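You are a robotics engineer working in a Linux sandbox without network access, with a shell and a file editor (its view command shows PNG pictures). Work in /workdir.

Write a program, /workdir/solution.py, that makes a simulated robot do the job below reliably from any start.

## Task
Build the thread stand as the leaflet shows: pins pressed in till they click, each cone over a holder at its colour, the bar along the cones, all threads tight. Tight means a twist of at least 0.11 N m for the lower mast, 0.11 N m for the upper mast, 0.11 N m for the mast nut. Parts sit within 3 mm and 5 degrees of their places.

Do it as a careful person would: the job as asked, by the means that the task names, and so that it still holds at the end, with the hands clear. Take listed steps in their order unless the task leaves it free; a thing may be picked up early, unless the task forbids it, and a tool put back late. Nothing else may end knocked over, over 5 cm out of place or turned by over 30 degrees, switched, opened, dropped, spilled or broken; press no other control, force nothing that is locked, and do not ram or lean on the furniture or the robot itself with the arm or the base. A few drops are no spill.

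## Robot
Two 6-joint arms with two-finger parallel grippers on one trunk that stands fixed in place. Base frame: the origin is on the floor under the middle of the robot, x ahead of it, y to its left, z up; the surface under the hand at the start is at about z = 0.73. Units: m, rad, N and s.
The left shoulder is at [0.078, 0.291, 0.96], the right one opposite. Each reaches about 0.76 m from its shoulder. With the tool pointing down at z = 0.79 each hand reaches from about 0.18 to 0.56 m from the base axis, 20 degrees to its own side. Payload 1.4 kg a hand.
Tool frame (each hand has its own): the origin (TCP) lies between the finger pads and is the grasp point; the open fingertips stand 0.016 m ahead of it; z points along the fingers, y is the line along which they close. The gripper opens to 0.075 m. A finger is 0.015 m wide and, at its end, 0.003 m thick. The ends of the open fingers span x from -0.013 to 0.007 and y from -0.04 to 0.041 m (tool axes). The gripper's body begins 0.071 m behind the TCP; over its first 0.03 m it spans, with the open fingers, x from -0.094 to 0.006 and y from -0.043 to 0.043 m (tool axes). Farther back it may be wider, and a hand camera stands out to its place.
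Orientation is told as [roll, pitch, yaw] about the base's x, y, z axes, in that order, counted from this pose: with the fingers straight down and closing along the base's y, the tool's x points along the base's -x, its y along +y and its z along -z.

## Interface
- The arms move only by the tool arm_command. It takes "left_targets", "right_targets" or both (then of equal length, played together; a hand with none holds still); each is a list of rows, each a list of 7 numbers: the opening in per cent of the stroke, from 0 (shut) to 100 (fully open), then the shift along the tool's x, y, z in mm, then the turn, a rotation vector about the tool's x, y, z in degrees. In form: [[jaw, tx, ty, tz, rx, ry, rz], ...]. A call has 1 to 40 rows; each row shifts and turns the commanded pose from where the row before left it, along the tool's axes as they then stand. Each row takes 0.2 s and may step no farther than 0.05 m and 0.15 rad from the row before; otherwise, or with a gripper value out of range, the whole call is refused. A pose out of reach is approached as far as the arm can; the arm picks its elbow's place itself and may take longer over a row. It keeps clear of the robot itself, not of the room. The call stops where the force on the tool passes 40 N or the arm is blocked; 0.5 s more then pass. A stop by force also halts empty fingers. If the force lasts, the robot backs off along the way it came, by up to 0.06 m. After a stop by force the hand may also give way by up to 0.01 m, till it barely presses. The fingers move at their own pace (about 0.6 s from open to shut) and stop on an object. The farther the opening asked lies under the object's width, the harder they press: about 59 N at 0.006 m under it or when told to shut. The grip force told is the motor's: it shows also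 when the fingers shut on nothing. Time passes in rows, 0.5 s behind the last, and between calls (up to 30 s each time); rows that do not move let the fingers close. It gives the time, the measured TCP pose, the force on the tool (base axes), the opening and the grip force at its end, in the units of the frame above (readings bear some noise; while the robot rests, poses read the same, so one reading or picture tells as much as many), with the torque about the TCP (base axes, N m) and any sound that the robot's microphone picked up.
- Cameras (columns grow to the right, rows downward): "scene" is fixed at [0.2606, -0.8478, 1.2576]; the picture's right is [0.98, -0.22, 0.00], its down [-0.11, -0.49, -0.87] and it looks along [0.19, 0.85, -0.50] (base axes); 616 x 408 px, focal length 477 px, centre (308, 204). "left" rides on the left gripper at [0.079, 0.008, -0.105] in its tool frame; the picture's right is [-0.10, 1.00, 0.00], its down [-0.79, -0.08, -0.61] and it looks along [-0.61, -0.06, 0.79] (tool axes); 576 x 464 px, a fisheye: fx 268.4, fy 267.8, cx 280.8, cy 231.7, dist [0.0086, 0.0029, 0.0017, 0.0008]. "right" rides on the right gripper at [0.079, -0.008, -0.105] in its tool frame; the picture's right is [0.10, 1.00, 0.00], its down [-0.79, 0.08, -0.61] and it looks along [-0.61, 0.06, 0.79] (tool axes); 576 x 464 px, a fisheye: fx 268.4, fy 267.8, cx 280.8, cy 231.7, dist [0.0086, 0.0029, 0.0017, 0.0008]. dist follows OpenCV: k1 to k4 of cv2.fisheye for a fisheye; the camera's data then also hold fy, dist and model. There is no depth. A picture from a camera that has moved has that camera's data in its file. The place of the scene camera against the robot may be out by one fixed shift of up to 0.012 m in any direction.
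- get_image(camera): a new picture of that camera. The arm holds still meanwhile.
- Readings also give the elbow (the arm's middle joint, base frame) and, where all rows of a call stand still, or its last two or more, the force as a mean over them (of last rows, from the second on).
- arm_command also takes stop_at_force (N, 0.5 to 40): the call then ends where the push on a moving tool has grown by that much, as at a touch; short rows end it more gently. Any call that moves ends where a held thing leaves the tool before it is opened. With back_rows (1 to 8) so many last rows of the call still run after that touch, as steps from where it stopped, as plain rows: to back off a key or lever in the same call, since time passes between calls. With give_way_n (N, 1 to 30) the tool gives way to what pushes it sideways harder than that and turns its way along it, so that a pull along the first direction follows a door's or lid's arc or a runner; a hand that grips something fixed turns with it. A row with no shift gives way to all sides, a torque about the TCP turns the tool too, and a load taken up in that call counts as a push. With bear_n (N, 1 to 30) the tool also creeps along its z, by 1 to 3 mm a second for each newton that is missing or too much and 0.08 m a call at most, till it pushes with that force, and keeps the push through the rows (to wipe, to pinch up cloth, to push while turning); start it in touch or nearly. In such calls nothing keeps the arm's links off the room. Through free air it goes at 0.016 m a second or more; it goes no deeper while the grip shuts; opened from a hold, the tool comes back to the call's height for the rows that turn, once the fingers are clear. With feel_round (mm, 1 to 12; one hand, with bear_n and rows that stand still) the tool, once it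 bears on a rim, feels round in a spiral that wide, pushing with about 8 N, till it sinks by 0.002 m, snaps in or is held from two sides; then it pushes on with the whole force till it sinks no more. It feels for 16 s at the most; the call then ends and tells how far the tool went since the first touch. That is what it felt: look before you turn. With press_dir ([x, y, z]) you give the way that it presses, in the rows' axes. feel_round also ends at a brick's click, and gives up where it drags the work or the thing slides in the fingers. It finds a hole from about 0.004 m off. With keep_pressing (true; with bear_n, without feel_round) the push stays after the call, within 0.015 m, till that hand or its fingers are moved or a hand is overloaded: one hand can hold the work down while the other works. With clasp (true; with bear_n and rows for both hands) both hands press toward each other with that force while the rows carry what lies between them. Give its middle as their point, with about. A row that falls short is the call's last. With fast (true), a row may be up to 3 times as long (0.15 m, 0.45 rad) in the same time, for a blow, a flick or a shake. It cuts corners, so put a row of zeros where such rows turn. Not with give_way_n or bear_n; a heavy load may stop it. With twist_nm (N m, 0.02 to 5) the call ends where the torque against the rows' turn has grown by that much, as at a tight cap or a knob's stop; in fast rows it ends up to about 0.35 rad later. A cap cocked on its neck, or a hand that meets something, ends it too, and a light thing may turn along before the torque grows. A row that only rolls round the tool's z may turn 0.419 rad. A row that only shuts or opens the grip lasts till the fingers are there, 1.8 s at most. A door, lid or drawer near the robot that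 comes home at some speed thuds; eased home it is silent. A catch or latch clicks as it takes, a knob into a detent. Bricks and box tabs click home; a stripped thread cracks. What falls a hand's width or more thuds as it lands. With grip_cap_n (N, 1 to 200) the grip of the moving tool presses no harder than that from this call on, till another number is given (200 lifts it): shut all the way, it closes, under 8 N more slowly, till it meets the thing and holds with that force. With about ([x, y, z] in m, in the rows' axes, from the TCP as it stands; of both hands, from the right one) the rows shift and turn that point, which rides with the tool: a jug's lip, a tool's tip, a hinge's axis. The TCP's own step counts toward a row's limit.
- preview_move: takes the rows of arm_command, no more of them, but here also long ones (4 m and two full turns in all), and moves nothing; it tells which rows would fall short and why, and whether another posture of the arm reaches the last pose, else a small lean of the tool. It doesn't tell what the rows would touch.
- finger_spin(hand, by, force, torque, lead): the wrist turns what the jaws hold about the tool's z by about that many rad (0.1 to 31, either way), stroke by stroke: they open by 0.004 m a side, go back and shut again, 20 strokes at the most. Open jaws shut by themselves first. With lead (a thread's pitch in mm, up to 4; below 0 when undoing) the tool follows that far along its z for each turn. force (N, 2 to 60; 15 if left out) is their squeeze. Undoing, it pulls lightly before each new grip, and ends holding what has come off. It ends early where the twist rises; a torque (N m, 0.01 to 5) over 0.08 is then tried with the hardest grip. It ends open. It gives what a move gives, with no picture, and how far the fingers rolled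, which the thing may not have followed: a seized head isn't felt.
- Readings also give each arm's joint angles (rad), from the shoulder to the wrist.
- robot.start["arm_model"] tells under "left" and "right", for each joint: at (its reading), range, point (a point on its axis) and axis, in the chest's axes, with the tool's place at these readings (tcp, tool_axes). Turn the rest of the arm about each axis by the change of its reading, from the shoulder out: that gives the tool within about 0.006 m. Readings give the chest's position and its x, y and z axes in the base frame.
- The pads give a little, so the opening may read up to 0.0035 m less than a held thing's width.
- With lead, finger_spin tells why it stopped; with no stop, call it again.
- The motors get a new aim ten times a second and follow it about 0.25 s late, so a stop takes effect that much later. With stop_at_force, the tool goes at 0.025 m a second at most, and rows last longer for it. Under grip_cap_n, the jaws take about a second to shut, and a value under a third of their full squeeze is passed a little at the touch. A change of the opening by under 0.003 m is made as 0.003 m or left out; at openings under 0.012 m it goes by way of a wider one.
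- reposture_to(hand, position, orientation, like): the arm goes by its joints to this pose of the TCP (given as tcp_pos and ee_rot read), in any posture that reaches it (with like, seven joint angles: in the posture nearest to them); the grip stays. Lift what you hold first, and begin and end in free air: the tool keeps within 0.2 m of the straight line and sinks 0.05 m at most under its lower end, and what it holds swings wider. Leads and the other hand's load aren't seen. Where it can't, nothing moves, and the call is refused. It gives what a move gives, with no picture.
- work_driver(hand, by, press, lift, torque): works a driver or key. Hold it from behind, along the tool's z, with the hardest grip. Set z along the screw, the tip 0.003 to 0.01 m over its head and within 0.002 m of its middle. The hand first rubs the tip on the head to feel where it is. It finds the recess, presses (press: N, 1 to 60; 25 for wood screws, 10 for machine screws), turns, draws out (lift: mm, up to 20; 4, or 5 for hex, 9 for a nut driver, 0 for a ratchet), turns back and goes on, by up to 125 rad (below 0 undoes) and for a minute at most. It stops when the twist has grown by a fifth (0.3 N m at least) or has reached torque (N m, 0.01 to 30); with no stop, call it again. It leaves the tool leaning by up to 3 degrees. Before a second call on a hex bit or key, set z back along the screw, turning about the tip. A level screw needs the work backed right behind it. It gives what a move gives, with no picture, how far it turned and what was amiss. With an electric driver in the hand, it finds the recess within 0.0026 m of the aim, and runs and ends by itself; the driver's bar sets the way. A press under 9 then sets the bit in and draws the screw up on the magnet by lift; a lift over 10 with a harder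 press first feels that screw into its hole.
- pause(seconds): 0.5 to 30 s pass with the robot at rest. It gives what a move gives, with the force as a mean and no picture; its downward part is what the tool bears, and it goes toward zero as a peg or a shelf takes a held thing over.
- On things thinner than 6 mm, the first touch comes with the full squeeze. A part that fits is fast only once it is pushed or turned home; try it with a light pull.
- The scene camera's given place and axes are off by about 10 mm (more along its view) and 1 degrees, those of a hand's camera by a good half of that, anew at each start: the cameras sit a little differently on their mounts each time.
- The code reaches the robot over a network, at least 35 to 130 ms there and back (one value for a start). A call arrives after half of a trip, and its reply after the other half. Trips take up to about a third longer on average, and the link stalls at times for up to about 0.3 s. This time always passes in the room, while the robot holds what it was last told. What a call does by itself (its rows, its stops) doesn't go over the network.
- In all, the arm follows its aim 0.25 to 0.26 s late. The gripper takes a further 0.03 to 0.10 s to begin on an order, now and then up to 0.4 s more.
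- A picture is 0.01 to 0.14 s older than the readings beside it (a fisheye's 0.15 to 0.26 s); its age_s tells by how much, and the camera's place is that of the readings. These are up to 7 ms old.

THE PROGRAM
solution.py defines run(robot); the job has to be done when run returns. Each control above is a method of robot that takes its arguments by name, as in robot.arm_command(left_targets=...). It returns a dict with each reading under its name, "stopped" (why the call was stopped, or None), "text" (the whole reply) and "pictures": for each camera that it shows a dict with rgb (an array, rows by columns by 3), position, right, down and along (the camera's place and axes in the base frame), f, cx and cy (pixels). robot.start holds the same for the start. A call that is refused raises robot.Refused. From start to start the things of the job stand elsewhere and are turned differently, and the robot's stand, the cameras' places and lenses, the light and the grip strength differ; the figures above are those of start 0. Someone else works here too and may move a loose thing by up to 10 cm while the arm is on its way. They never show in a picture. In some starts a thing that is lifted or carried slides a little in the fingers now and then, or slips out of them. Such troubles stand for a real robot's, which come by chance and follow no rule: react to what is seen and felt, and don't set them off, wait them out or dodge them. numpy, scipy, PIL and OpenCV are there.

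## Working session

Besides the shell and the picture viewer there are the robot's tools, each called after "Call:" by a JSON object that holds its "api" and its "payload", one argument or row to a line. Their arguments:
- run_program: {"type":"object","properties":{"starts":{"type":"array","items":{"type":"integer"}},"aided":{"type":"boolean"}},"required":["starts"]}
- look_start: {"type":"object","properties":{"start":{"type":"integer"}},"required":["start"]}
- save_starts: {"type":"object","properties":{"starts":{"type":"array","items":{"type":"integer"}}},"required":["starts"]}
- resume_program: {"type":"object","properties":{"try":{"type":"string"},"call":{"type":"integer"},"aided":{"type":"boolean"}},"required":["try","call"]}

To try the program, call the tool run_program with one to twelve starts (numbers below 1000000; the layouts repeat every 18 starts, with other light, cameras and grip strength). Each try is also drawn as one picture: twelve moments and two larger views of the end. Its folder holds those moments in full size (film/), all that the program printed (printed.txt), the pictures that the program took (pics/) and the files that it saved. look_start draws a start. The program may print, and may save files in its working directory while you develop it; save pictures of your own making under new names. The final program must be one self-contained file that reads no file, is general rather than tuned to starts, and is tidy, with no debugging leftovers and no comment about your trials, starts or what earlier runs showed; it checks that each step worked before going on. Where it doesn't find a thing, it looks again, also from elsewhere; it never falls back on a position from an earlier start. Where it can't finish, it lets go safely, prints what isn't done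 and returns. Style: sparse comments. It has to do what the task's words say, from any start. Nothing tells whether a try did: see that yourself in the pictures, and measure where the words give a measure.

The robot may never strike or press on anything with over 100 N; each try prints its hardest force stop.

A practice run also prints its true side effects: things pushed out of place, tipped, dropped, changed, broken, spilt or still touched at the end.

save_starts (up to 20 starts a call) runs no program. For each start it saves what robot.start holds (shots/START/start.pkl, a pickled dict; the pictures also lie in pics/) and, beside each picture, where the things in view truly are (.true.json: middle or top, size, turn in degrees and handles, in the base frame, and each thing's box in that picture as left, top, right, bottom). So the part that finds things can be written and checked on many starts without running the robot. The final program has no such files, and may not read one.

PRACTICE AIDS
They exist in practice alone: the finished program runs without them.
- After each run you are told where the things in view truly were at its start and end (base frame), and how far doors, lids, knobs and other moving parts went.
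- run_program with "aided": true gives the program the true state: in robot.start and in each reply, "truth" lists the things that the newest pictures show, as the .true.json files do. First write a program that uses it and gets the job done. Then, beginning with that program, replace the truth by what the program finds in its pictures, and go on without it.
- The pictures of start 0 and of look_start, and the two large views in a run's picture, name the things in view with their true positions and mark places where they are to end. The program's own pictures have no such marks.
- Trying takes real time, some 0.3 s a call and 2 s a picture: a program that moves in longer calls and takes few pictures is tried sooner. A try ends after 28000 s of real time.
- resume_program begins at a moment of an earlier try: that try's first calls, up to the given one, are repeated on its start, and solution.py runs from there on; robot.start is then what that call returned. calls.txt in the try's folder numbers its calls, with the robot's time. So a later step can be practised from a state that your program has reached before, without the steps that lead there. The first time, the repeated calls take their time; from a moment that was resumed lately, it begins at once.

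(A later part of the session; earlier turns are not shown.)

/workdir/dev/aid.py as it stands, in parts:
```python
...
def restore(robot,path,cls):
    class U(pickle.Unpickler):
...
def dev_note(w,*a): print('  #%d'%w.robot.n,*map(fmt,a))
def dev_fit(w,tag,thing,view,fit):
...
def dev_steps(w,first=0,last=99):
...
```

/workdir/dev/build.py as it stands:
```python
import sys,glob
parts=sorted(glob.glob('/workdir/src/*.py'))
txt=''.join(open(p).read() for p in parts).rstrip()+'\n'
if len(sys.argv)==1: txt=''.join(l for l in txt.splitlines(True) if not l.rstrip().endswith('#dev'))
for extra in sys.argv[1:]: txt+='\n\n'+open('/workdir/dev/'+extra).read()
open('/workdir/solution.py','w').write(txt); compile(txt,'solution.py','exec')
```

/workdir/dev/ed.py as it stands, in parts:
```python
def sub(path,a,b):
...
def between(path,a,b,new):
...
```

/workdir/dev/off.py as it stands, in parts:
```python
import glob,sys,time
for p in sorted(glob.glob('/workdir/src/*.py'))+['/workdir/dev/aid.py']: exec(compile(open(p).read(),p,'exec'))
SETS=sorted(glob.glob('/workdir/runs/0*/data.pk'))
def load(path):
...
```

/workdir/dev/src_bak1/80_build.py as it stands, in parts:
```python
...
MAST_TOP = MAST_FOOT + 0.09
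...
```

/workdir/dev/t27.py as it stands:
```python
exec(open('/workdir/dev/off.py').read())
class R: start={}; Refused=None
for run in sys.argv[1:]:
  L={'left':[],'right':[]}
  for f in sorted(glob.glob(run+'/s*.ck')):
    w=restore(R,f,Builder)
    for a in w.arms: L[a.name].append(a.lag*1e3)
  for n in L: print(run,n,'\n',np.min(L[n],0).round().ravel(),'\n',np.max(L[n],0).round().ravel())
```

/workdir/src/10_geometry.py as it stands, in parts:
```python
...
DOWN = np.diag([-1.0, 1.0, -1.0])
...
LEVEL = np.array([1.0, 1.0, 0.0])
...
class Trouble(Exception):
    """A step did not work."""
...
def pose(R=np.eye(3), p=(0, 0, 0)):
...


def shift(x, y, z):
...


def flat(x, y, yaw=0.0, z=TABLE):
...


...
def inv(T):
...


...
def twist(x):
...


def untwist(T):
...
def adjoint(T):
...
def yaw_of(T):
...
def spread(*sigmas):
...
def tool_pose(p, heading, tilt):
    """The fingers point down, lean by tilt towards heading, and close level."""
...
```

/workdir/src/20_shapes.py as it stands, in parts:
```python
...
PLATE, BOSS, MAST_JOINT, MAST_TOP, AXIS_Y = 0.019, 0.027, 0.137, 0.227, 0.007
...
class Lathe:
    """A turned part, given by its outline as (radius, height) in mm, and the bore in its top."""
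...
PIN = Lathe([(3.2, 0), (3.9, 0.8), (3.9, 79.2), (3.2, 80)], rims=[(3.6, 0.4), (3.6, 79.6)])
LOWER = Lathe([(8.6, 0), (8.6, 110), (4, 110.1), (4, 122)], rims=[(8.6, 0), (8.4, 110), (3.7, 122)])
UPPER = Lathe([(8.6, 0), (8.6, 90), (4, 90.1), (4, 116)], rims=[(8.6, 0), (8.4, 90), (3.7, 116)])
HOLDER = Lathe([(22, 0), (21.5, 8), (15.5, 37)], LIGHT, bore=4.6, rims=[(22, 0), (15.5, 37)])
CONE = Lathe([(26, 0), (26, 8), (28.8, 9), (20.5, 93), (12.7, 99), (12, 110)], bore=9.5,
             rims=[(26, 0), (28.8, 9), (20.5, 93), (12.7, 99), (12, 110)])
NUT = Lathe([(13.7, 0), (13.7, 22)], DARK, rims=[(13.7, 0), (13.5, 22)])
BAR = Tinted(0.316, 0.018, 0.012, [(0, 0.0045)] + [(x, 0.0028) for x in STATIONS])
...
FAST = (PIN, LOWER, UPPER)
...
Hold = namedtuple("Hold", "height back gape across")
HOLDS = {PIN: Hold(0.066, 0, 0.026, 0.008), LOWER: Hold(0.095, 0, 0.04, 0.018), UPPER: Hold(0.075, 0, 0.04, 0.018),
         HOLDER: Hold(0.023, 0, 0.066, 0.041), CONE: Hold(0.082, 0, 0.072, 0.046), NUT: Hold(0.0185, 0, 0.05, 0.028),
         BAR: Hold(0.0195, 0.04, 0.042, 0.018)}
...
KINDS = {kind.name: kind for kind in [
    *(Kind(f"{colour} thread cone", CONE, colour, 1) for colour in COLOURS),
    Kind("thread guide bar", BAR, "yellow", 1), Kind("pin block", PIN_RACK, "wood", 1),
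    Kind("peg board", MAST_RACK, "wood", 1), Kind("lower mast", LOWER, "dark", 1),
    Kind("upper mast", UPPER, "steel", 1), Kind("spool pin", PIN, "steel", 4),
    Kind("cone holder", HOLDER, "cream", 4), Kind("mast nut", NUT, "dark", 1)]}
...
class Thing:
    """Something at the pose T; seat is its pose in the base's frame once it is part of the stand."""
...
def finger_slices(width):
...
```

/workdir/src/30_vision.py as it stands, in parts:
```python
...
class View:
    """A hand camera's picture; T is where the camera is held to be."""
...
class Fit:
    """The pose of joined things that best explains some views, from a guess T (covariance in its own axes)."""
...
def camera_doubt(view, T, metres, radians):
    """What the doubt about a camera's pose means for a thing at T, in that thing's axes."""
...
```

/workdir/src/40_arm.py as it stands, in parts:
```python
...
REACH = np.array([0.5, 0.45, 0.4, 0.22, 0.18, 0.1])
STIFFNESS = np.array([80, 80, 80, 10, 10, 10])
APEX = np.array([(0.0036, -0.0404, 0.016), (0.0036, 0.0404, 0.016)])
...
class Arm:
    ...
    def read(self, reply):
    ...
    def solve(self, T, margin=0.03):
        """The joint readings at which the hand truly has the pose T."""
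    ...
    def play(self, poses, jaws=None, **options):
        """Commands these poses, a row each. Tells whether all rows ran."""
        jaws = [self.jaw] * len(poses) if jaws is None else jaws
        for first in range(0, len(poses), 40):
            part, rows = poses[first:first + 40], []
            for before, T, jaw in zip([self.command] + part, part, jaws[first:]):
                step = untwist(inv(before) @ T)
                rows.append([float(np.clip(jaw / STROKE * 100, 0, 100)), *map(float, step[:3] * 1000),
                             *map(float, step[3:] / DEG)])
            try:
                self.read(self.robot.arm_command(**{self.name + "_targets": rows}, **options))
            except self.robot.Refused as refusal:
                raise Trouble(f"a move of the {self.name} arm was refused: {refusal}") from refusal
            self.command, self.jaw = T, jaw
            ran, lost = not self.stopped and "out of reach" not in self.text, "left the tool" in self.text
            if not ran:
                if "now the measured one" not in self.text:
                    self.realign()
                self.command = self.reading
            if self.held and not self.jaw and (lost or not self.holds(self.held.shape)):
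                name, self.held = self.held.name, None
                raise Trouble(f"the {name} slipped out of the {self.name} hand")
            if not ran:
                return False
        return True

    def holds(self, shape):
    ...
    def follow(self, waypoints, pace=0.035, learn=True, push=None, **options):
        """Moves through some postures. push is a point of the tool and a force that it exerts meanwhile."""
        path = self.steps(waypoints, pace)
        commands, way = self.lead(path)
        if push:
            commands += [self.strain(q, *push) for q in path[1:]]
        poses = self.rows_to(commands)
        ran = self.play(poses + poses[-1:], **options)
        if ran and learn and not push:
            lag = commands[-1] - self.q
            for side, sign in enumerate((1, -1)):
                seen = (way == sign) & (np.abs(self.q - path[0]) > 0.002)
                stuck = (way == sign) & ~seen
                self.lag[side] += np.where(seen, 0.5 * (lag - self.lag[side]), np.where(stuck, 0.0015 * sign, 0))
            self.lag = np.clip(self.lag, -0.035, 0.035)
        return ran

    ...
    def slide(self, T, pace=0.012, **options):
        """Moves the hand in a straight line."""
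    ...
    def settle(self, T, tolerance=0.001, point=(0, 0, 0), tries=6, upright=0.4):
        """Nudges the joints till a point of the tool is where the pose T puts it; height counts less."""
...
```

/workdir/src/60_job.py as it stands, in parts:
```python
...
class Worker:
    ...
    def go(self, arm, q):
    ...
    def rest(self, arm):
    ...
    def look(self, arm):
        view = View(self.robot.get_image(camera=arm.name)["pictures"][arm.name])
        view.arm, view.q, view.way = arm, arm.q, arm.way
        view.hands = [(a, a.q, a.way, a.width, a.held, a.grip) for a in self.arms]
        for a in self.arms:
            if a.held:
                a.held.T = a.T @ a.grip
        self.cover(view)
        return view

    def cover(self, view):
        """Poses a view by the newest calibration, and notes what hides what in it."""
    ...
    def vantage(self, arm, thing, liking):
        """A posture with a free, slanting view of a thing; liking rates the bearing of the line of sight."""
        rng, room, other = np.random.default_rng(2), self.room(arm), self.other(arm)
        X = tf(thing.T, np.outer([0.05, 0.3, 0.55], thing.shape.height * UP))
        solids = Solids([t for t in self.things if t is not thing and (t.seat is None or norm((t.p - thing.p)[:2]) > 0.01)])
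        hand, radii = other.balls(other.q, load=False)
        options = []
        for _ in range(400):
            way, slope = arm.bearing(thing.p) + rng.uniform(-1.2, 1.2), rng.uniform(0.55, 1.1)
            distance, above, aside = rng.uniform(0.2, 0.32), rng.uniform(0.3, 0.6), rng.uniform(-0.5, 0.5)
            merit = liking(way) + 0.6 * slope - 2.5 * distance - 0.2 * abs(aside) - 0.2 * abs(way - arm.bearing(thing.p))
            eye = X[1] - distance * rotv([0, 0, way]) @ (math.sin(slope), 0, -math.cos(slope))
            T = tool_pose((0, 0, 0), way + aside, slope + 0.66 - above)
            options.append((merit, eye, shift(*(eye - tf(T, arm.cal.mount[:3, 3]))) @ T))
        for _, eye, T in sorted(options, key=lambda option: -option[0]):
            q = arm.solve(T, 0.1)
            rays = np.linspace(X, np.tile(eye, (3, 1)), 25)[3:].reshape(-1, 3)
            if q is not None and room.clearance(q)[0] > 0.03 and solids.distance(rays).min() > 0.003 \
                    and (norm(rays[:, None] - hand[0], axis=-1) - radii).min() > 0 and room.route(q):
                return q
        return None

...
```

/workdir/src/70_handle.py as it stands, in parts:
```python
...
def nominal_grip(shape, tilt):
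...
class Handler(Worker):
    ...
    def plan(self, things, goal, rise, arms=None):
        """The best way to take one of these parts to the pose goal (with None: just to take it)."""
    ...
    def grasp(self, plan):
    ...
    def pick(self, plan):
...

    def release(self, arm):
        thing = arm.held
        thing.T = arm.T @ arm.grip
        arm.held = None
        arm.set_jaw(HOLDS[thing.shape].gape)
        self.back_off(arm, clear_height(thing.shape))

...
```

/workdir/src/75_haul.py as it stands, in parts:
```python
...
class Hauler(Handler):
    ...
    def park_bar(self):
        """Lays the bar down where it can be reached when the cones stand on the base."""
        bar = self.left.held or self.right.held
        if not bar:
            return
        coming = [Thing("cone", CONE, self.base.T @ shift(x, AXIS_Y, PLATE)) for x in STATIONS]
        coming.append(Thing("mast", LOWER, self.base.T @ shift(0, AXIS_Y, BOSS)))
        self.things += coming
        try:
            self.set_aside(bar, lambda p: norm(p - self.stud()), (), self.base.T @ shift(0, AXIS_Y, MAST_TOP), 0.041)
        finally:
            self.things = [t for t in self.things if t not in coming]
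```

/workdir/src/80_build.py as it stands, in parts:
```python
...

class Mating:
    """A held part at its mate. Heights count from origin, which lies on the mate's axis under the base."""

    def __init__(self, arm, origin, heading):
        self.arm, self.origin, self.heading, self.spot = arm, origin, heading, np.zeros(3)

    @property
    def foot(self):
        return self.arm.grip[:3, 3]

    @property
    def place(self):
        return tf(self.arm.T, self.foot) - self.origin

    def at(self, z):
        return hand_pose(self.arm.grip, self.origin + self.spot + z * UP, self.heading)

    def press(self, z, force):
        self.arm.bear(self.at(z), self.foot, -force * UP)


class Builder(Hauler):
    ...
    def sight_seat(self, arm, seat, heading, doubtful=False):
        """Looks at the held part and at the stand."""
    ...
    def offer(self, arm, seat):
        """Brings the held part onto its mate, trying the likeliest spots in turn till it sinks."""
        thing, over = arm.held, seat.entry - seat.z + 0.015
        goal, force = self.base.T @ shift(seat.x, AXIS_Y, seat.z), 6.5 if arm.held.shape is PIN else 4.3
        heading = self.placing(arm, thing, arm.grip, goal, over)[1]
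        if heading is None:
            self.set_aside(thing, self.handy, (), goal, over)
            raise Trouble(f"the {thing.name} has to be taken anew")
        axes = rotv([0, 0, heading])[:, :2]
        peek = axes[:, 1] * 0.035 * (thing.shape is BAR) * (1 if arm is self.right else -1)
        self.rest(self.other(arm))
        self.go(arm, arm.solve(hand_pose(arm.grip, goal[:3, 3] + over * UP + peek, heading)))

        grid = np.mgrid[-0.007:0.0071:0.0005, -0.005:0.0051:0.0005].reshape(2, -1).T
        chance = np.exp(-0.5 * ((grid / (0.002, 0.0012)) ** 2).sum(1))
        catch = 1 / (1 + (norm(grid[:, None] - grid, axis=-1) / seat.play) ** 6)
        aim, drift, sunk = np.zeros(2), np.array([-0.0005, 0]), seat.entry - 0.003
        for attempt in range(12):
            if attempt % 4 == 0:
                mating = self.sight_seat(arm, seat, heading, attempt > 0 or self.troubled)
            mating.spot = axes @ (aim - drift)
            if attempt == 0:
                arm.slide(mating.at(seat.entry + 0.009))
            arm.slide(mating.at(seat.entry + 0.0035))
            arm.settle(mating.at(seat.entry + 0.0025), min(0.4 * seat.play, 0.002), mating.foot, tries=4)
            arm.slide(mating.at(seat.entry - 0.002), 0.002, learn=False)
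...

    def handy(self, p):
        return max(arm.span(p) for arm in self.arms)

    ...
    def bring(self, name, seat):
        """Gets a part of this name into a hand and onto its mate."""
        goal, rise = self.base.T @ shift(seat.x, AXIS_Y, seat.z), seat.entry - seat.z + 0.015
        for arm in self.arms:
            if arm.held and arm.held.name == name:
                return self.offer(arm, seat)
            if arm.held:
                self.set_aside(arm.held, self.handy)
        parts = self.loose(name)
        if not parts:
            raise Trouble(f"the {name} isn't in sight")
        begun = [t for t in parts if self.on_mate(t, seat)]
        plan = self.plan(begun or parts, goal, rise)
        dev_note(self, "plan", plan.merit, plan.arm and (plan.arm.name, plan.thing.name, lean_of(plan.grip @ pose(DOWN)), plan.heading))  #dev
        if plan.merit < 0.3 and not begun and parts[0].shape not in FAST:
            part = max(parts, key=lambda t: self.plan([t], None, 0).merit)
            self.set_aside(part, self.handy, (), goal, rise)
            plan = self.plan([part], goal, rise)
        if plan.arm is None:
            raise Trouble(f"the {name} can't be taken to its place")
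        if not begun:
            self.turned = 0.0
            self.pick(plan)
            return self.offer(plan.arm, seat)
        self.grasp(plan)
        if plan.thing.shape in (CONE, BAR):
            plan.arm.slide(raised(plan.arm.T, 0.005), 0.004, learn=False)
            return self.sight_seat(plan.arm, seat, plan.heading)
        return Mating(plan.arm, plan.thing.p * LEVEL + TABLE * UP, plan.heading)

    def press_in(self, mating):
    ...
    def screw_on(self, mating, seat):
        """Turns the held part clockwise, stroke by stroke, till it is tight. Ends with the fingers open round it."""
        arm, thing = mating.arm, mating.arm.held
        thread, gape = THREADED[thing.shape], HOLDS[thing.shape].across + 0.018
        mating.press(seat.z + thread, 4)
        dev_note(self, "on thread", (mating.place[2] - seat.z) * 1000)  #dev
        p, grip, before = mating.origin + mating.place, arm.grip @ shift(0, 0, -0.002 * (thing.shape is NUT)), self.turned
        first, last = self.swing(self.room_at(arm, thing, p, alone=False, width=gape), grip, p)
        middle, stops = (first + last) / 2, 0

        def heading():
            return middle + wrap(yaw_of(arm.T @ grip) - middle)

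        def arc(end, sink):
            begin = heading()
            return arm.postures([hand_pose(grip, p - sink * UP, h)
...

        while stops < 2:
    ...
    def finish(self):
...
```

View /workdir/v/a.png

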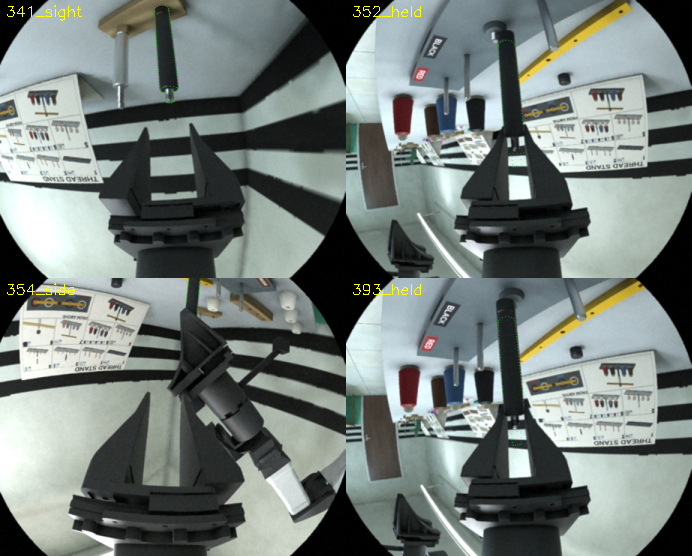

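```bash
cd /workdir && cat > /tmp/p1.py <<'EOF'
exec(open('/workdir/dev/ed.py').read())
S='/workdir/src/'
sub(S+'20_shapes.py','''HOLDS = {PIN: Hold(0.066, 0, 0.026, 0.008), LOWER: Hold(0.095, 0, 0.04, 0.018), UPPER: Hold(0.075, 0, 0.04, 0.018),
         HOLDER: Hold(0.023, 0, 0.066, 0.041), CONE: Hold(0.082, 0, 0.072, 0.046), NUT: Hold(0.0185, 0, 0.05, 0.028),''',
'''HOLDS = {PIN: Hold(0.056, 0, 0.026, 0.008), LOWER: Hold(0.082, 0, 0.04, 0.018), UPPER: Hold(0.064, 0, 0.04, 0.018),
         HOLDER: Hold(0.022, 0, 0.066, 0.041), CONE: Hold(0.074, 0, 0.074, 0.047), NUT: Hold(0.0185, 0, 0.05, 0.028),''')
sub(S+'20_shapes.py','''LOWER = Lathe([(8.6, 0), (8.6, 110), (4, 110.1), (4, 122)], rims''','''LOWER = Lathe([(8.6, 0), (8.6, 110), (4, 110.1), (4, 122)], rims''')
sub(S+'40_arm.py','''            if self.held and not self.jaw and (lost or not self.holds(self.held.shape)):''','''            if self.held and not self.jaw and self.width < 0.0035:''')
sub(S+'40_arm.py','''            ran, lost = not self.stopped and "out of reach" not in self.text, "left the tool" in self.text
''','''            ran = not self.stopped and "out of reach" not in self.text
''')
sub(S+'40_arm.py','''            self.lag = np.clip(self.lag, -0.035, 0.035)''','''            self.lag = np.clip(self.lag, [0.1 * MOST_LAG, -MOST_LAG], [MOST_LAG, -0.1 * MOST_LAG])''')
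sub(S+'40_arm.py','''STIFFNESS = np''','''MOST_LAG = np.array([0.012, 0.03, 0.025, 0.02, 0.015, 0.015])
STIFFNESS = np''')
sub(S+'60_job.py','slope + 0.66 - above','slope - 0.66 + above')
EOF
python3 /tmp/p1.py; grep -rn "left the tool" runs/*/log.txt | head -5 | cut -c1-400; cat dev/ed.py
```

```text
runs/015_start9/log.txt:15:#58 arm_command {'left_targets': 7} stopped in row 1 (left hand): the held thing left the tool; the commanded pose is now the measured one
def sub(path,a,b):
    path='/workdir/'+path; s=open(path).read(); assert s.count(a)>=1,(path,a); open(path,'w').write(s.replace(a,b,1))
def between(path,a,b,new):
    path='/workdir/'+path; s=open(path).read(); i=s.index(a); j=s.index(b,i+1) if b else len(s); open(path,'w').write(s[:i]+new+s[j:])Traceback (most recent call last):
  File "/tmp/p1.py", line 3, in <module>
    sub(S+'20_shapes.py','''HOLDS = {PIN: Hold(0.066, 0, 0.026, 0.008), LOWER: Hold(0.095, 0, 0.04, 0.018), UPPER: Hold(0.075, 0, 0.04, 0.018),
    ~~~^^^^^^^^^^^^^^^^^^^^^^^^^^^^^^^^^^^^^^^^^^^^^^^^^^^^^^^^^^^^^^^^^^^^^^^^^^^^^^^^^^^^^^^^^^^^^^^^^^^^^^^^^^^^^^^^^^^^^^^^^^^^^^^^^^^^^^^^
             HOLDER: Hold(0.023, 0, 0.066, 0.041), CONE: Hold(0.082, 0, 0.072, 0.046), NUT: Hold(0.0185, 0, 0.05, 0.028),''',
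             ^^^^^^^^^^^^^^^^^^^^^^^^^^^^^^^^^^^^^^^^^^^^^^^^^^^^^^^^^^^^^^^^^^^^^^^^^^^^^^^^^^^^^^^^^^^^^^^^^^^^^^^^^^^^^^^^
    '''HOLDS = {PIN: Hold(0.056, 0, 0.026, 0.008), LOWER: Hold(0.082, 0, 0.04, 0.018), UPPER: Hold(0.064, 0, 0.04, 0.018),
    ^^^^^^^^^^^^^^^^^^^^^^^^^^^^^^^^^^^^^^^^^^^^^^^^^^^^^^^^^^^^^^^^^^^^^^^^^^^^^^^^^^^^^^^^^^^^^^^^^^^^^^^^^^^^^^^^^^^^^^
             HOLDER: Hold(0.022, 0, 0.066, 0.041), CONE: Hold(0.074, 0, 0.074, 0.047), NUT: Hold(0.0185, 0, 0.05, 0.028),''')
             ^^^^^^^^^^^^^^^^^^^^^^^^^^^^^^^^^^^^^^^^^^^^^^^^^^^^^^^^^^^^^^^^^^^^^^^^^^^^^^^^^^^^^^^^^^^^^^^^^^^^^^^^^^^^^^^^
  File "<string>", line 2, in sub
FileNotFoundError: [Errno 2] No such file or directory: '/workdir//workdir/src/20_shapes.py'
```

```bash
cd /workdir && cat > /tmp/p1.py <<'EOF'
exec(open('/workdir/dev/ed.py').read())
S='src/'
sub(S+'20_shapes.py','''HOLDS = {PIN: Hold(0.066, 0, 0.026, 0.008), LOWER: Hold(0.095, 0, 0.04, 0.018), UPPER: Hold(0.075, 0, 0.04, 0.018),
         HOLDER: Hold(0.023, 0, 0.066, 0.041), CONE: Hold(0.082, 0, 0.072, 0.046), NUT: Hold(0.0185, 0, 0.05, 0.028),''',
'''HOLDS = {PIN: Hold(0.056, 0, 0.026, 0.008), LOWER: Hold(0.082, 0, 0.04, 0.018), UPPER: Hold(0.064, 0, 0.04, 0.018),
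         HOLDER: Hold(0.022, 0, 0.066, 0.041), CONE: Hold(0.074, 0, 0.074, 0.047), NUT: Hold(0.0185, 0, 0.05, 0.028),''')
sub(S+'40_arm.py','''            if self.held and not self.jaw and (lost or not self.holds(self.held.shape)):''','''            if lost:
                self.read(self.robot.pause(seconds=0.5))
            if self.held and not self.jaw and self.width < 0.0035:''')
sub(S+'40_arm.py','''            self.lag = np.clip(self.lag, -0.035, 0.035)''','''            self.lag = np.clip(self.lag, [0.1 * MOST_LAG, -MOST_LAG], [MOST_LAG, -0.1 * MOST_LAG])''')
sub(S+'40_arm.py','''STIFFNESS = np''','''MOST_LAG = np.array([0.012, 0.03, 0.025, 0.02, 0.015, 0.015])
STIFFNESS = np''')
sub(S+'60_job.py','slope + 0.66 - above','slope - 0.66 + above')
EOF
python3 /tmp/p1.py; python3 dev/t27.py 2>&1 | tail -30; grep -h gripped runs/028*/printed.txt runs/030*/printed.txt | awk '{printf "%s ", $3}'
```

```text
44.90 16.90 6.70 6.60 6.60 6.70 16.80 16.90 39.00 38.40 40.40 40.70 44.20 44.60 44.90 43.20 44.20 43.80 16.90 26.60 6.70 6.60 6.70 6.60 40.50 43.20 16.80 6.60 6.60 6.60 6.60 16.80 6.70 6.60 6.70 6.60 16.80 16.80 40.10 40.30 40.70 41.00 43.70 44.80 42.90 43.20 43.80 43.70 43.80 44.50 44.40 17.00 26.70 
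```

```bash
cd /workdir && cat > dev/held.py <<'EOF'
exec(open('/workdir/dev/off.py').read())
import re,json
from PIL import Image
OLD={PIN:.066,LOWER:.095,UPPER:.075,HOLDER:.023,CONE:.082}
def picture(run,call):
    calls=[int(l.split()[0]) for l in open(run+'/calls.txt') if 'get_image' in l]
    files=[f for f in sorted(glob.glob(run+'/pics/*.png'),key=lambda f:int(os.path.basename(f).split('_')[0])) if not os.path.basename(f).startswith('000')]
    f=files[calls.index(call)]; d=json.load(open(f[:-3]+'json')); d['rgb']=np.array(Image.open(f).convert('RGB'))
    return f.split('_')[-1][:-4],d
def held_cases(run):
    class R: start={}; Refused=None
    w=restore(R,run+'/s0.ck',Builder); tilt=None; out=[]; old=int(os.path.basename(run)[:3])<=30
    for l in open(run+'/printed.txt'):
        m=re.match(r"  #\d+ plan \S+ \('(\w+)', '([\w ]+)', ([\d.]+)",l)
        if m: tilt=float(m[3])
        m=re.match(r"  #\d+ gripped (\S+)",l)
        if m: width=float(m[1])/1000; fresh=True
        m=re.match(r"  #(\d+) held [-\d. ]*([a-z ]+) \[",l)
        if m and tilt and fresh:
            fresh=False
            side,d=picture(run,int(m[1])); v=View(d); arm=getattr(w,side); shape=KINDS[m[2]].shape
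            T=tool_pose((0.4,0,0.9),0,tilt); v.T=T@arm.cal.mount; v.cover('hand',T,finger_slices(width))
            g=nominal_grip(shape,tilt)
            if old and shape in OLD: g=g@shift(0,0,HOLDS[shape].height-OLD[shape])
            out.append((int(m[1]),v,T,Thing(m[2],shape,T@g),tilt))
    return out
class FakeArm:
    def __init__(s,T,thing,grip): s.T,s.held,s.grip=T,thing,grip
EOF
cat > dev/t30.py <<'EOF'
exec(open('/workdir/dev/held.py').read())
def fit_held(arm,view,grip,slide,turn):
    A,T=adjoint(inv(grip)),arm.T@grip
    cov=A@spread(0.001,0.0005,0.001,0.004,turn,0.004)@A.T+spread(0,0,slide,0,0,0)
    return Fit([view],[arm.held],T,cov)
for run in sys.argv[1:]:
    for call,v,T,thing,tilt in held_cases(run):
        g0=inv(T)@thing.T; a=FakeArm(T,thing,g0); t0=time.time()
        f0=fit_held(a,v,g0,.0008,.012)
        s='%4d %-12s %.2f n%3d %.2f m %5.1f |'%(call,thing.name[:12],tilt,f0.count,f0.score,f0.merit)
        for dz in (.024,.015,.007,-.007,-.015,-.024):
            f=fit_held(a,v,g0@shift(0,0,dz),.0008,.012); s+=' %5.1f'%(f.merit-f0.merit)
        s+=' |'
        for p in (-.25,-.12,.12,.25):
            f=fit_held(a,v,twist([0,0,0,0,p,0])@g0,.0008,.03); s+=' %5.1f'%(f.merit-f0.merit)
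        print(s,'%.1fs'%(time.time()-t0),flush=True)
EOF
python3 dev/t30.py runs/028_start37 runs/028_start48 runs/030_start48 runs/030_start104
```

```text
 185 spool pin    0.62 n 39 0.87 m  21.8 | -12.3 -10.1  -5.8  -6.4  -6.6  -9.8 |  -6.2  -2.3 -12.8 -14.0 0.2s
 225 spool pin    0.50 n 39 0.68 m  14.5 |  -6.4  -3.2  -1.3  -2.3  -3.5  -6.3 |   2.6   4.2  -4.4  -4.4 0.2s
 246 spool pin    0.35 n 38 0.95 m  24.5 | -15.0 -10.9  -8.2  -5.6  -6.6  -7.2 | -12.4  -5.7 -10.7 -17.1 0.2s
 274 spool pin    0.35 n 38 0.88 m  22.0 | -14.3 -10.0  -7.9  -7.1  -8.4  -4.9 | -16.3  -5.0  -9.2 -17.2 0.2s
 306 lower mast   0.74 n 87 0.82 m  44.0 | -24.9 -20.0 -15.3 -16.4 -13.2 -19.7 | -34.7 -15.5 -22.9 -29.2 0.3s
 372 upper mast   0.86 n 77 0.64 m  25.0 |  -9.5  -7.3   2.6  -1.5  -0.5  -1.2 | -13.8  -7.2  -6.1 -18.8 0.3s
 441 cone holder  0.35 n 70 0.61 m  21.3 | -26.6 -30.4 -33.0 -26.5 -38.7 -43.3 | -29.7 -14.0  -7.0 -26.3 0.3s
 462 cone holder  0.74 n 70 0.75 m  31.2 | -39.3 -27.3 -34.5 -36.7 -51.1 -55.9 | -32.5 -21.5 -19.2 -24.8 0.3s
 486 cone holder  0.62 n 74 0.14 m -12.2 |  12.3   7.3  23.6  -4.6  -8.6 -11.1 |  -0.0  -1.7   0.2   0.5 0.3s
 512 cone holder  0.35 n 73 0.21 m  -6.4 |   4.0   1.0  10.8  -3.3 -10.1 -15.5 |   2.7  -1.5   1.1   2.0 0.3s
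 533 brown thread 0.62 n152 0.63 m  49.7 | -65.9 -49.9 -26.8 -62.3 -87.4 -90.7 | -57.7 -16.1 -12.3 -53.0 0.4s
 551 brown thread 0.35 n153 0.51 m  32.0 | -41.7 -44.6 -27.8 -29.3 -61.8 -67.1 | -37.7 -15.5 -16.3 -42.1 0.4s
 569 blue thread  0.35 n154 0.52 m  33.1 | -50.6 -48.0 -32.3 -19.6 -59.2 -69.7 | -40.6 -11.2 -10.6 -44.8 0.4s
 589 blue thread  0.74 n135 0.54 m  31.1 | -43.0 -30.4 -12.1  -8.5 -51.7 -65.7 | -23.9 -18.1 -15.8 -31.9 0.4s
 609 black thread 0.62 n155 0.60 m  45.9 | -59.6 -45.0 -27.4 -17.9 -81.6 -85.9 | -60.8 -13.9  -8.0 -47.6 0.4s
 631 red thread c 0.35 n152 0.56 m  38.9 | -54.2 -51.1 -25.3 -36.1 -69.7 -73.7 | -50.3 -22.1 -11.8 -54.8 0.5s
 652 thread guide 0.35 n 82 0.64 m  26.4 | -47.6 -38.2 -37.8 -20.7 -40.8 -41.3 | -35.3 -33.0  -8.7 -44.7 0.3s
 673 mast nut     0.50 n 29 0.24 m  -2.5 |  -0.2  -1.3   0.7  -6.4  -5.2  -9.3 |   3.8   2.9  -4.6  -4.0 0.2s
 111 spool pin    0.62 n 39 0.74 m  16.8 | -11.8  -8.6  -5.2  -5.3  -8.6 -11.0 | -16.3  -4.0  -6.8 -12.4 0.2s
 133 spool pin    0.35 n 38 0.88 m  22.0 | -14.3 -10.9  -7.4  -5.5  -4.6  -8.1 | -15.9  -5.8 -11.4 -20.0 0.3s
 158 spool pin    0.35 n 38 0.95 m  24.6 | -15.2 -11.4  -7.9  -4.7  -6.7  -8.4 | -21.1  -7.8 -11.5 -18.7 0.3s
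 181 spool pin    0.35 n 38 0.49 m   6.9 |  -3.9  -1.7   2.0  -2.7   2.2  -2.5 |   7.1  11.1   0.7  -6.9 0.2s
 113 spool pin    0.62 n 39 0.59 m  11.3 |  -7.1  -3.6  -1.0  -3.7  -2.9  -3.5 | -12.9  -0.4  -5.6  -7.4 0.2s
 140 spool pin    0.35 n 38 0.87 m  21.5 | -13.9  -9.7  -6.6  -4.2  -6.6  -9.6 | -19.1  -5.2 -12.4 -18.3 0.2s
 240 spool pin    0.35 n 38 0.93 m  23.7 | -15.0 -10.3  -7.4  -5.6  -5.6  -7.7 | -19.8  -7.1 -10.9 -20.5 0.2s
 260 spool pin    0.35 n 37 0.57 m   9.3 |  -7.0  -5.2  -4.8  -4.4  -6.7  -8.3 |   3.7   7.9  -5.1  -5.0 0.2s
 284 lower mast   0.35 n 81 0.75 m  35.4 | -14.8 -10.1   0.9 -11.4 -14.4 -12.3 | -33.9  -3.6 -21.9 -26.7 0.3s
 356 upper mast   0.50 n 82 0.65 m  27.7 | -16.8  -7.5 -10.6  -8.6  -8.5  -8.5 | -22.4 -15.9  -2.1 -17.7 0.3s
 419 cone holder  0.35 n 74 0.50 m  14.8 | -23.2 -24.8 -25.2 -25.0 -28.7 -35.0 | -19.6  -8.0 -12.5 -20.2 0.3s
 443 cone holder  0.62 n 73 0.58 m  17.1 | -21.5 -28.1  -3.1 -34.3 -33.9 -39.4 | -23.3 -12.6 -15.7 -21.4 0.3s
 473 cone holder  0.62 n 73 0.13 m -13.1 |   6.8  10.4  19.5  -6.4  -7.4 -11.9 |  -2.3  -2.1   4.4   3.4 0.3s
 501 cone holder  0.35 n 71 0.47 m  11.1 | -19.3 -16.4  -2.6 -20.0 -32.5 -35.2 | -23.2 -13.9  -0.3 -14.9 0.3s
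 529 red thread c 0.74 n122 0.65 m  42.1 | -60.6 -50.5 -25.9 -52.6 -77.2 -85.8 | -69.9  -2.9  -9.4 -46.7 0.4s
 561 red thread c 0.35 n150 0.49 m  27.0 | -42.0 -42.7  -6.3 -40.1 -64.8 -69.2 | -51.1 -28.3 -20.5 -51.7 0.5s
 579 black thread 0.98 n126 0.59 m  35.6 | -56.7 -55.9 -27.0 -47.9 -70.9 -75.7 | -59.8 -31.5 -11.3 -49.1 0.5s
 605 black thread 0.74 n136 0.43 m  15.9 | -31.9 -24.7 -21.7 -21.1 -50.2 -62.4 | -46.4 -32.0 -20.2 -37.8 0.5s
 624 blue thread  0.62 n154 0.62 m  48.5 | -63.0 -42.0 -36.8 -14.0 -81.6 -89.4 | -64.3 -27.4  -7.7 -47.6 0.5s
 646 blue thread  0.86 n129 0.56 m  32.5 | -52.5 -44.0 -25.1 -36.1 -61.2 -79.1 | -57.7 -21.1  -2.1 -38.2 0.4s
 662 blue thread  0.86 n129 0.54 m  30.1 | -49.0 -46.3 -31.0 -30.2 -59.3 -75.4 | -47.7 -25.7  -8.0 -38.7 0.5s
 700 brown thread 0.35 n148 0.57 m  38.0 | -52.4 -41.0  -6.1 -54.1 -79.2 -76.5 | -52.7  -4.4 -20.5 -41.8 0.5s
 723 brown thread 0.35 n148 0.42 m  17.4 | -30.2 -36.5 -21.4 -31.2 -55.2 -61.0 | -39.7 -11.5 -15.4 -33.5 0.5s
 746 thread guide 0.86 n 78 0.59 m  14.1 | -16.9 -24.2   9.6 -37.8 -48.3 -52.8 | -39.8 -33.0 -23.4   6.7 0.4s
 780 mast nut     0.86 n 34 0.71 m  13.2 | -10.6 -13.5  -8.4  -8.0 -22.7 -22.2 | -16.9  -6.4  -4.9  -8.8 0.3s
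 197 spool pin    0.86 n 44 0.88 m  25.4 | -14.2  -7.6  -7.0  -5.7  -3.3  -5.9 | -12.6  -6.2  -7.7 -11.0 0.3s
 249 spool pin    0.62 n 39 0.80 m  19.3 |  -9.3  -8.0  -4.6  -5.6  -3.2  -7.5 |  -7.1  -1.0  -9.8  -9.2 0.2s
 276 spool pin    0.35 n 39 0.93 m  24.5 | -15.6 -11.9  -7.5  -5.9  -2.4  -5.2 | -10.5  -4.9  -9.2 -19.0 0.3s
 306 spool pin    0.35 n 38 0.91 m  22.6 | -13.2 -10.1  -6.9  -5.1  -4.0  -8.3 |  -7.5  -3.5 -12.0 -16.1 0.3s
 352 lower mast   0.86 n 79 0.73 m  33.3 | -12.7 -10.7  -4.7   2.3   8.3   0.9 | -26.8 -23.4  -0.6 -11.3 0.4s
```

```bash
cd /workdir && for r in 028_start37 028_start48 030_start48 030_start104; do echo == $r; grep -E "MARK s|peck" runs/$r/printed.txt | awk '/MARK/{printf "\n%s %s %s:", $2,$3,$4; next} {sub(/^ *#[0-9]+ peck /,""); gsub(/ +/," "); printf " {%s}", $0}' | cut -c1-420; done
```

```text
== 028_start37

s0 spool pin: {0 [0. 0.] [0.14 0.37] -1.44 6.60} {1 [-1.5 -0.5] [-0.61 1.17] -0.98 7.40} {2 [ 2. -0.5] [-1.06 -0.09] -3.59 2.80}
s1 spool pin: {0 [0. 0.] [-0.24 -0.02] -3.63 2.30}
s2 spool pin: {0 [0. 0.] [1.51 0.7 ] -0.83 6.70} {1 [-1. 0.] [-0.23 -0.02] -4.52 4.60}
s3 spool pin: {0 [0. 0.] [2.13 0.27] -0.75 6.50} {1 [-1. 0.] [-0.54 0.75] -4.54 4.00}
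s4 lower mast: {0 [0. 0.] [-0.86 0.25] -5.38 1.30}
s5 upper mast: {0 [0. 0.] [-5.31 -0.24] -6.54 0.60}
s6 cone holder: {0 [0. 0.] [-2.24 -0.13] -4.56 1.60}
s7 cone holder: {0 [0. 0.] [-1.9 0.91] -5.07 2.40}
s8 cone holder: {0 [0. 0.] [-2.11 -1.55] -7.13 0.90}
s9 cone holder: {0 [0. 0.] [-0.91 0.38] -5.33 2.00}
s10 brown thread: {0 [0. 0.] [-0.23 0.49] -4.51 0.70}
s11 blue thread: {0 [0. 0.] [-0.05 -0.37] -4.29 0.20}
s12 black thread: {0 [0. 0.] [-4.56 3.41] -5.92 0.10}
s13 red thread: {0 [0. 0.] [0. 0.41] -3.22 1.40}
s14 thread guide: {0 [0. 0.] [-1.48 1.83] -7.85 2.60}
s15 mast nut: {0 [0. 0.] [-1.69 0.08] -4.47 1.70}
== 028_start48

s0 spool pin: {0 [0. 0.] [-0.47 0.74] -4.17 2.20}
s1 spool pin: {0 [0. 0.] [0.84 0.16] -0.81 7.10} {1 [-1.5 0. ] [-0.58 0.65] -3.58 1.80}
s2 spool pin: {0 [0. 0.] [-0.33 0.52] -3.30 3.20}
s3 spool pin: {0 [0. 0.] [-4.45 0.07] -6.96 1.70} {0 [0. 0.] [-0.95 0.1 ] -3.82 0.50} {0 [0. 0.] [-0.28 -0.4 ] -3.07 2.20} {0 [0. 0.] [-6.22 1.01] -8.40 1.10} {0 [0. 0.] [-6.25 0.57] -8.01 0.70} {0 [0. 0.] [-0.89 0.34] -3.13 1.70}
== 030_start48

s0 spool pin: {0 [0. 0.] [-0.04 -0.16] -4.52 3.20}
s1 spool pin: {0 [0. 0.] [-0.37 1.12] -1.60 6.30} {1 [ 1. -0.5] [-0.23 0.37] -1.90 5.60} {2 [ 2. -0.5] [-0.2 0.64] -2.01 7.30} {3 [ 2. -0.5] [-0.02 0.08] -2.62 8.30} {4 [2.5 0. ] [6.22 0.21] -2.22 6.50} {5 [ 2.5 -0.5] [ 2.29 -0.82] -2.19 6.00} {6 [-2.5 -0.5] [-1.7 -0.7] -2.53 6.80} {7 [-3. 0.] [-3.76 0.1 ] -1.99 7.10} {8 [2.5 1. ] [-0.06 1.06] -3.45 2.40}
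s2 spool pin: {0 [0. 0.] [0.82 0.27] -4.23 1.70}
s3 spool pin: {0 [0. 0.] [-1.59 0.45] -3.10 1.60}
s4 lower mast: {0 [0. 0.] [0.23 0.08] 0.96 2.70} {1 [1.5 0. ] [3.6 0.05] 0.73 5.00} {2 [-1.5 0. ] [-3.23 -0.01] -3.69 1.90}
s5 upper mast: {0 [0. 0.] [-1.54 0.48] -7.70 2.50}
s6 cone holder: {0 [0. 0.] [-2.13 0.78] -6.40 1.60}
s7 cone holder: {0 [0. 0.] [-1.17 1.22] -4.67 0.50}
s8 cone holder: {0 [0. 0.] [-2.06 -2.47] -6.64 0.30}
s9 cone holder: {0 [0. 0.] [-1.16 0.95] -5.09 1.60}
s10 red thread: {0 [0. 0.] [-14.41 -0.58] -13.10 0.60}
s11 black thread: {0 [0. 0.] [-5.09 -6.42] -8.26 0.00}
s12 blue thread: {0 [0. 0.] [-8.02 6.88] -9.02 0.40}
s13 brown thread: {0 [0. 0.] [-5.8 0.8] -6.39 0.10}
s14 thread guide: {0 [0. 0.] [ 1.19 -0.02] -1.49 4.50} {1 [-1.5 0. ] [-3.03 -2.07] -7.84 1.70}
s15 mast nut: {0 [0. 0.] [0.7 1.08] -3.75 1.60}
== 030_start104

s0 spool pin: {0 [0. 0.] [2.82 0.23] -1.15 7.20} {1 [-0.5 0. ] [0.49 0.52] -0.95 6.60} {2 [-1.5 0. ] [-1.33 -0.58] -2.61 4.40} {3 [ 0.5 -1. ] [-1.13 -0.83] -3.47 5.30}
s1 spool pin: {0 [0. 0.] [-1.32 0.47] -3.32 4.20}
s2 spool pin: {0 [0. 0.] [0.8 0.46] -1.03 7.50} {1 [-1.5 0. ] [-1.95 -0.01] -3.09 0.20}
s3 spool pin: {0 [0. 0.] [1.75 0.21] -0.52 6.90} {1 [-1. 0.] [-0.09 -0.14] -0.68 8.50} {2 [-2. 0.] [-2.04 1.01] -3.22 2.30}
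s4 lower mast: {0 [0. 0.] [-0.09 8.68] 0.29 5.90} {1 [0. 0.] [1.92 4.88] 0.14 5.00} {2 [0. 0.] [ 1.59 -12.62] -0.28 4.00} {3 [0. 0.] [ 3.22 -3.78] -0.17 3.70} {4 [0. 0.] [-0.08 -8.56] -1.04 3.90} {5 [0. 0.] [-1.1 -3.87] -1.34 5.10} {6 [0. 0.] [ 0.49 10.05] -0.73 4.20} {7 [0. 0.] [-0.8 4.38] -1.19 5.10} {8 [0. 0.] [2.74 2.88] 1.62 3.10} {9 [0. 0.] [0.57 3.12] 1.31 4.50} {10 [-0.5 0. ] [-0.85 1.68] 1.32 4.50} {11 [ 0.5
```

```bash
cd /workdir && cat > /tmp/p2.py <<'EOF'
exec(open('/workdir/dev/ed.py').read())
between('src/70_handle.py','    def fit_held(','    def release(','''    def fit_held(self, arm, view, grip, slide=0.0008, turn=0.012):
        """Fits the held part near a grip; the other hand's view comes with a doubt of its own, which is left out again."""
        A, T = adjoint(inv(grip)), arm.T @ grip
        cov = A @ spread(0.001, 0.0005, 0.001, 0.004, turn, 0.004) @ A.T + spread(0, 0, slide, 0, 0, 0)
        total = cov + camera_doubt(view, T, 0.0015, 0.004) * (view.arm is not arm)
        fit = Fit([view], [arm.held], T, total)
        fit.grip = grip @ twist(cov @ np.linalg.solve(total, untwist(inv(T) @ fit.T)))
        return fit

    def side_view(self, arm):
        """The other hand's picture of the held part, taken along the line on which the fingers close."""
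        other, across = self.other(arm), yaw_of(arm.T @ pose(DOWN)) + math.pi / 2
        q = None if other.held else self.vantage(other, arm.held, lambda way: abs(math.cos(way - across)))
        if q is None:
            return None
        self.go(other, q)
        view = self.look(other)
        self.rest(other)
        return view

    def regard_held(self, arm, view, doubtful=False):
        """Measures how the part sits in the fingers; if it may have slid or turned, the other hand looks as well."""
        thing, grip = arm.held, arm.grip
        best = self.fit_held(arm, view, grip)
        slid = max((self.fit_held(arm, view, grip @ shift(0, 0, -way), 0.003) for way in (0.007, 0.014, 0.021, 0.028)),
                   key=lambda fit: fit.merit)
        dev_fit(self, "held %.1f %.1f" % (slid.merit - best.merit, (inv(grip) @ slid.grip)[2, 3] * 1000), thing, view, best)  #dev
        if slid.merit > best.merit + 2 + 0.03 * best.count:
            best, doubtful = slid, True
        side = self.side_view(arm) if doubtful or best.score < 0.35 else None
        if side:
            pairs = []
            for way, pitch in itertools.product((-0.006, 0, 0.008, 0.016, 0.024), (-0.36, -0.24, -0.12, 0, 0.12, 0.24, 0.36)):
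                far = self.fit_held(arm, side, twist([0, 0, 0, 0, pitch, 0]) @ grip @ shift(0, 0, -way), 0.003, 0.05)
                pairs.append((far.merit - abs(way) / 0.012 - abs(pitch) / 0.15, far))
            pairs = [(merit + near.merit, far, near) for merit, far in sorted(pairs, key=lambda pair: -pair[0])[:6]
                     for near in [self.fit_held(arm, view, far.grip, 0.002, 0.008)]]
            _, far, near = max(pairs, key=lambda pair: pair[0])
            dev_fit(self, "side", thing, side, far)  #dev
            dev_fit(self, "again", thing, view, near)  #dev
            if far.score > 0.4 and far.share > 0.4 and near.score > 0.35:
                best = near
        if best.score > 0.25:
            arm.grip = best.grip
            thing.T = arm.T @ arm.grip

''')
sub('src/80_build.py','''        thing, over = arm.held, seat.entry - seat.z + 0.015
''','''        thing, over = arm.held, hover(arm.held.shape, seat)
''')
sub('src/80_build.py','''        goal, rise = self.base.T @ shift(seat.x, AXIS_Y, seat.z), seat.entry - seat.z + 0.015
''','''        goal, rise = self.base.T @ shift(seat.x, AXIS_Y, seat.z), hover(KINDS[name].shape, seat)
''')
sub('src/80_build.py','''class Mating:''','''def hover(shape, seat):
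    """How far over its seat a part is brought; a long one may have slid down in the fingers on the way."""
    return seat.entry - seat.z + (0.015 if shape in (BAR, NUT, HOLDER) else 0.027)


class Mating:''')
between('src/80_build.py','''        for attempt in range(12):''','''    def handy''','''        mating, tried = None, 0
        for attempt in range(14):
            if mating is None:
                mating = self.sight_seat(arm, seat, heading, attempt > 0 or self.troubled)
                mating.spot = axes @ (aim - drift)
                arm.slide(mating.at(seat.entry + 0.009), learn=attempt == 0)
            mating.spot = axes @ (aim - drift)
            arm.slide(mating.at(seat.entry + 0.0035))
            arm.settle(mating.at(seat.entry + 0.0025), min(0.4 * seat.play, 0.002), mating.foot, tries=4)
            arm.slide(mating.at(seat.entry - max(seat.play, 0.002)), 0.002, learn=False)
            for push in (0.6 * force, force):
                if sunk < mating.place[2] < seat.entry + 0.005:
                    mating.press(sunk, push)
            there, mating.spot = mating.place @ axes, mating.place * LEVEL
            dev_note(self, "peck", attempt, aim * 1000, there * 1000, (mating.place[2] - seat.entry) * 1000, arm.force[2])  #dev
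            if mating.place[2] < sunk and norm(there) < seat.play + 0.008:
                return mating
            if mating.place[2] < seat.entry + 0.003 and norm(there - aim) < 0.006:
                chance *= 1 - 0.85 * catch[norm(grid - there, axis=1).argmin()]
                drift += 0.3 * (there - aim)
                aim, tried = grid[(catch @ chance).argmax()], tried + 1
                if tried % 4:
                    arm.slide(mating.at(seat.entry + 0.005), learn=False)
                    continue
            arm.slide(mating.at(max(mating.place[2], seat.entry) + 0.014), learn=False)
            mating = None
        raise Trouble(f"the {thing.name} doesn't find its place")

''')
sub('src/80_build.py','''            self.pick(plan)
            return self.offer(plan.arm, seat)
        self.grasp(plan)''','''            self.pick(plan)
            return self.offer(plan.arm, seat)
        self.grasp(plan)''')
sub('src/80_build.py','''            arm, thing = mating.arm, mating.arm.held
            if shape is PIN:
                self.press_in(mating)''','''            arm, thing = mating.arm, mating.arm.held
            if shape in FAST and inv(arm.grip)[2, 3] > HOLDS[shape].height + 0.012:
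                mating.press(seat.z + 0.004, 4)
                self.release(arm)
                thing.T = flat(*mating.origin[:2], 0, thing.p[2])
                mating = self.bring(name, seat)
                arm = mating.arm
            if shape is PIN:
                self.press_in(mating)''')
sub('src/75_haul.py','''self.base.T @ shift(0, AXIS_Y, MAST_TOP), 0.041)''','''self.base.T @ shift(0, AXIS_Y, MAST_TOP), 0.041)''')
EOF
python3 /tmp/p2.py; cat > dev/e18.py <<'EOF'
def run(robot):
    w=restore(robot,'/workdir/runs/030_start104/s4.ck',Builder)
    for a in w.arms: a.lag=np.clip(a.lag, [0.1 * MOST_LAG, -MOST_LAG], [MOST_LAG, -0.1 * MOST_LAG])
    dev_steps(w,4,15); w.finish()
EOF
python3 dev/build.py aid.py e18.py
```

```text
(no output)
```

Call:
{"api": "resume_program", "payload": {
  "try": "030_start104",
  "call": 339,
  "aided": true
}}

```text
start 104: the program crashed; ended at 1448 s after 457 calls; force stops 0; side effects: none; picture: runs/031_start104/film.png
truly, at the start (base frame, m): cone stand base middle [0.569, -0.099, 0.749], turned -94.0 degrees; cone holder middle [0.389, 0.39, 0.748], turned -67.0 degrees; brown thread cone middle [0.493, -0.456, 0.785], turned -121.0 degrees; cone holder middle [0.387, 0.268, 0.748], turned -116.0 degrees; blue thread cone middle [0.354, -0.266, 0.785], turned 84.0 degrees; cone holder middle [0.374, 0.168, 0.748], turned -144.0 degrees; black thread cone middle [0.589, -0.351, 0.785], turned -88.0 degrees; cone holder middle [0.449, 0.065, 0.748], turned 116.0 degrees; red thread cone middle [0.391, -0.393, 0.785], turned -104.0 degrees; thread guide bar middle [0.43, -0.182, 0.736], turned -84.0 degrees; spool pin middle [0.487, 0.296, 0.776], turned 9.0 degrees; spool pin middle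 [0.494, 0.253, 0.776], turned 9.0 degrees; spool pin middle [0.5, 0.209, 0.776], turned 9.0 degrees; spool pin middle [0.507, 0.166, 0.776], turned 9.0 degrees; lower mast middle [0.691, 0.266, 0.807], turned 19.0 degrees; upper mast middle [0.711, 0.209, 0.804], turned 19.0 degrees
truly, at the end (base frame, m): cone stand base middle [0.445, -0.078, 0.749], turned -90.0 degrees; cone holder middle [0.452, -0.013, 0.767], turned -166.0 degrees; brown thread cone middle [0.493, -0.456, 0.785], turned -121.0 degrees; cone holder middle [0.451, -0.143, 0.767], turned -153.0 degrees; blue thread cone middle [0.506, -0.364, 0.785], turned 68.0 degrees; cone holder middle [0.452, -0.223, 0.767], turned 172.0 degrees; black thread cone middle [0.589, -0.351, 0.785], turned -88.0 degrees; cone holder middle [0.554, 0.193, 0.748], turned 146.0 degrees; red thread cone middle [0.391, -0.393, 0.785], turned -104.0 degrees; thread guide bar middle [0.576, -0.09, 0.736], turned -74.0 degrees; spool pin middle [0.45, 0.067, 0.777], turned -23.0 degrees; spool pin middle [0.452, -0.013, 0.777], turned -25.0 degrees; spool pin middle [0.451, -0.144, 0.777], turned -29.0 degrees; spool pin middle [0.452, -0.223, 0.777], turned -25.0 degrees; lower mast middle [0.451, -0.078, 0.818], turned -23.0 degrees; upper mast middle [0.451, -0.078, 0.925], turned -9.0 degrees
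sed the cone holder.
   at grasp:1514 < pick:1520 < bring:1878 < mount:1960 < persist:2020 # 733
   truth []
  #752 base found 0.87 [ 0.01 -0.34 -0.59  0.02 -0.01 -0.15]
    brown thr 0.82 [ 484. -467.  730.] 14;    blue thre 0.84 [ 498. -375.  730.] 13;    black thr 0.81 [ 582. -363.  730.] 13;    red threa 0.83 [ 383. -402.  730.] 12;    thread gu 0.84 [ 575. -102.  730.] 12;    pin block 0.64 [496. 213. 730.] 9999;    peg board 0.66 [693. 227. 730.] 9999;    cone hold 0.73 [577. 173. 730.] 13;    mast nut 0.72 [ 674. -130.  730.] 9999;  #752 missing []
  #752 plan 1.79 ('left', 'cone holder', 0.3500000000000001, np.float64(-0.2402111648900571))
  #755 sight cone holder [-0.79  0.56 -0.67  0.08  0.04  0.  ] score 0.59 n 87 share 1.00 ([0.573, 0.185], 0.73, 143.0, 0)
  #763 gripped 0.00 40.70 [-15.84   3.82  -2.46   0.65  -1.15  -0.62]
Trouble: the fingers missed the cone holder.
   at grasp:1514 < pick:1520 < bring:1878 < mount:1960 < persist:2020 # 764
   truth []
  #783 base found 0.87 [-0.34 -0.   -0.4   0.    0.01  0.15]
    brown thr 0.82 [ 484. -467.  730.] 14;    blue thre 0.84 [ 498. -375.  730.] 12;    black thr 0.80 [ 583. -363.  730.] 13;    red threa 0.82 [ 383. -402.  730.] 11;    thread gu 0.85 [ 575. -102.  730.] 12;    pin block 0.62 [497. 212. 730.] 9999;    peg board 0.65 [693. 227. 730.] 9999;    cone hold 0.71 [566. 175. 730.] 9;    mast nut 0.75 [ 674. -130.  730.] 9999;  #783 missing []
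  #783 plan 1.79 ('left', 'cone holder', 0.3500000000000001, np.float64(-0.24105602511121282))
  #786 sight cone holder [-0.79  0.59 -0.71  0.07  0.05  0.  ] score 0.60 n 87 share 1.00 ([0.561, 0.187], 0.73, 150.0, 0)
  #794 gripped 0.00 44.60 [-18.93   4.62  -1.95   0.66  -1.91  -0.55]
Trouble: the fingers missed the cone holder.
   at grasp:1514 < pick:1520 < bring:1878 < mount:1960 < persist:2020 # 795
   truth []
Traceback (most recent call last):
  File "solution.py", line 2202, in run
    dev_steps(w,4,15); w.finish()
    ~~~~~~~~~^^^^^^^^
  File "solution.py", line 2163, in dev_steps
    dev_mark(w,f's{k}',step[0]); w.persist(w.mount,*step)
                                 ~~~~~~~~~^^^^^^^^^^^^^^^
  File "solution.py", line 2024, in persist
    raise Trouble("trying again didn't help")
<run_path>.Trouble: trying again didn't help
```

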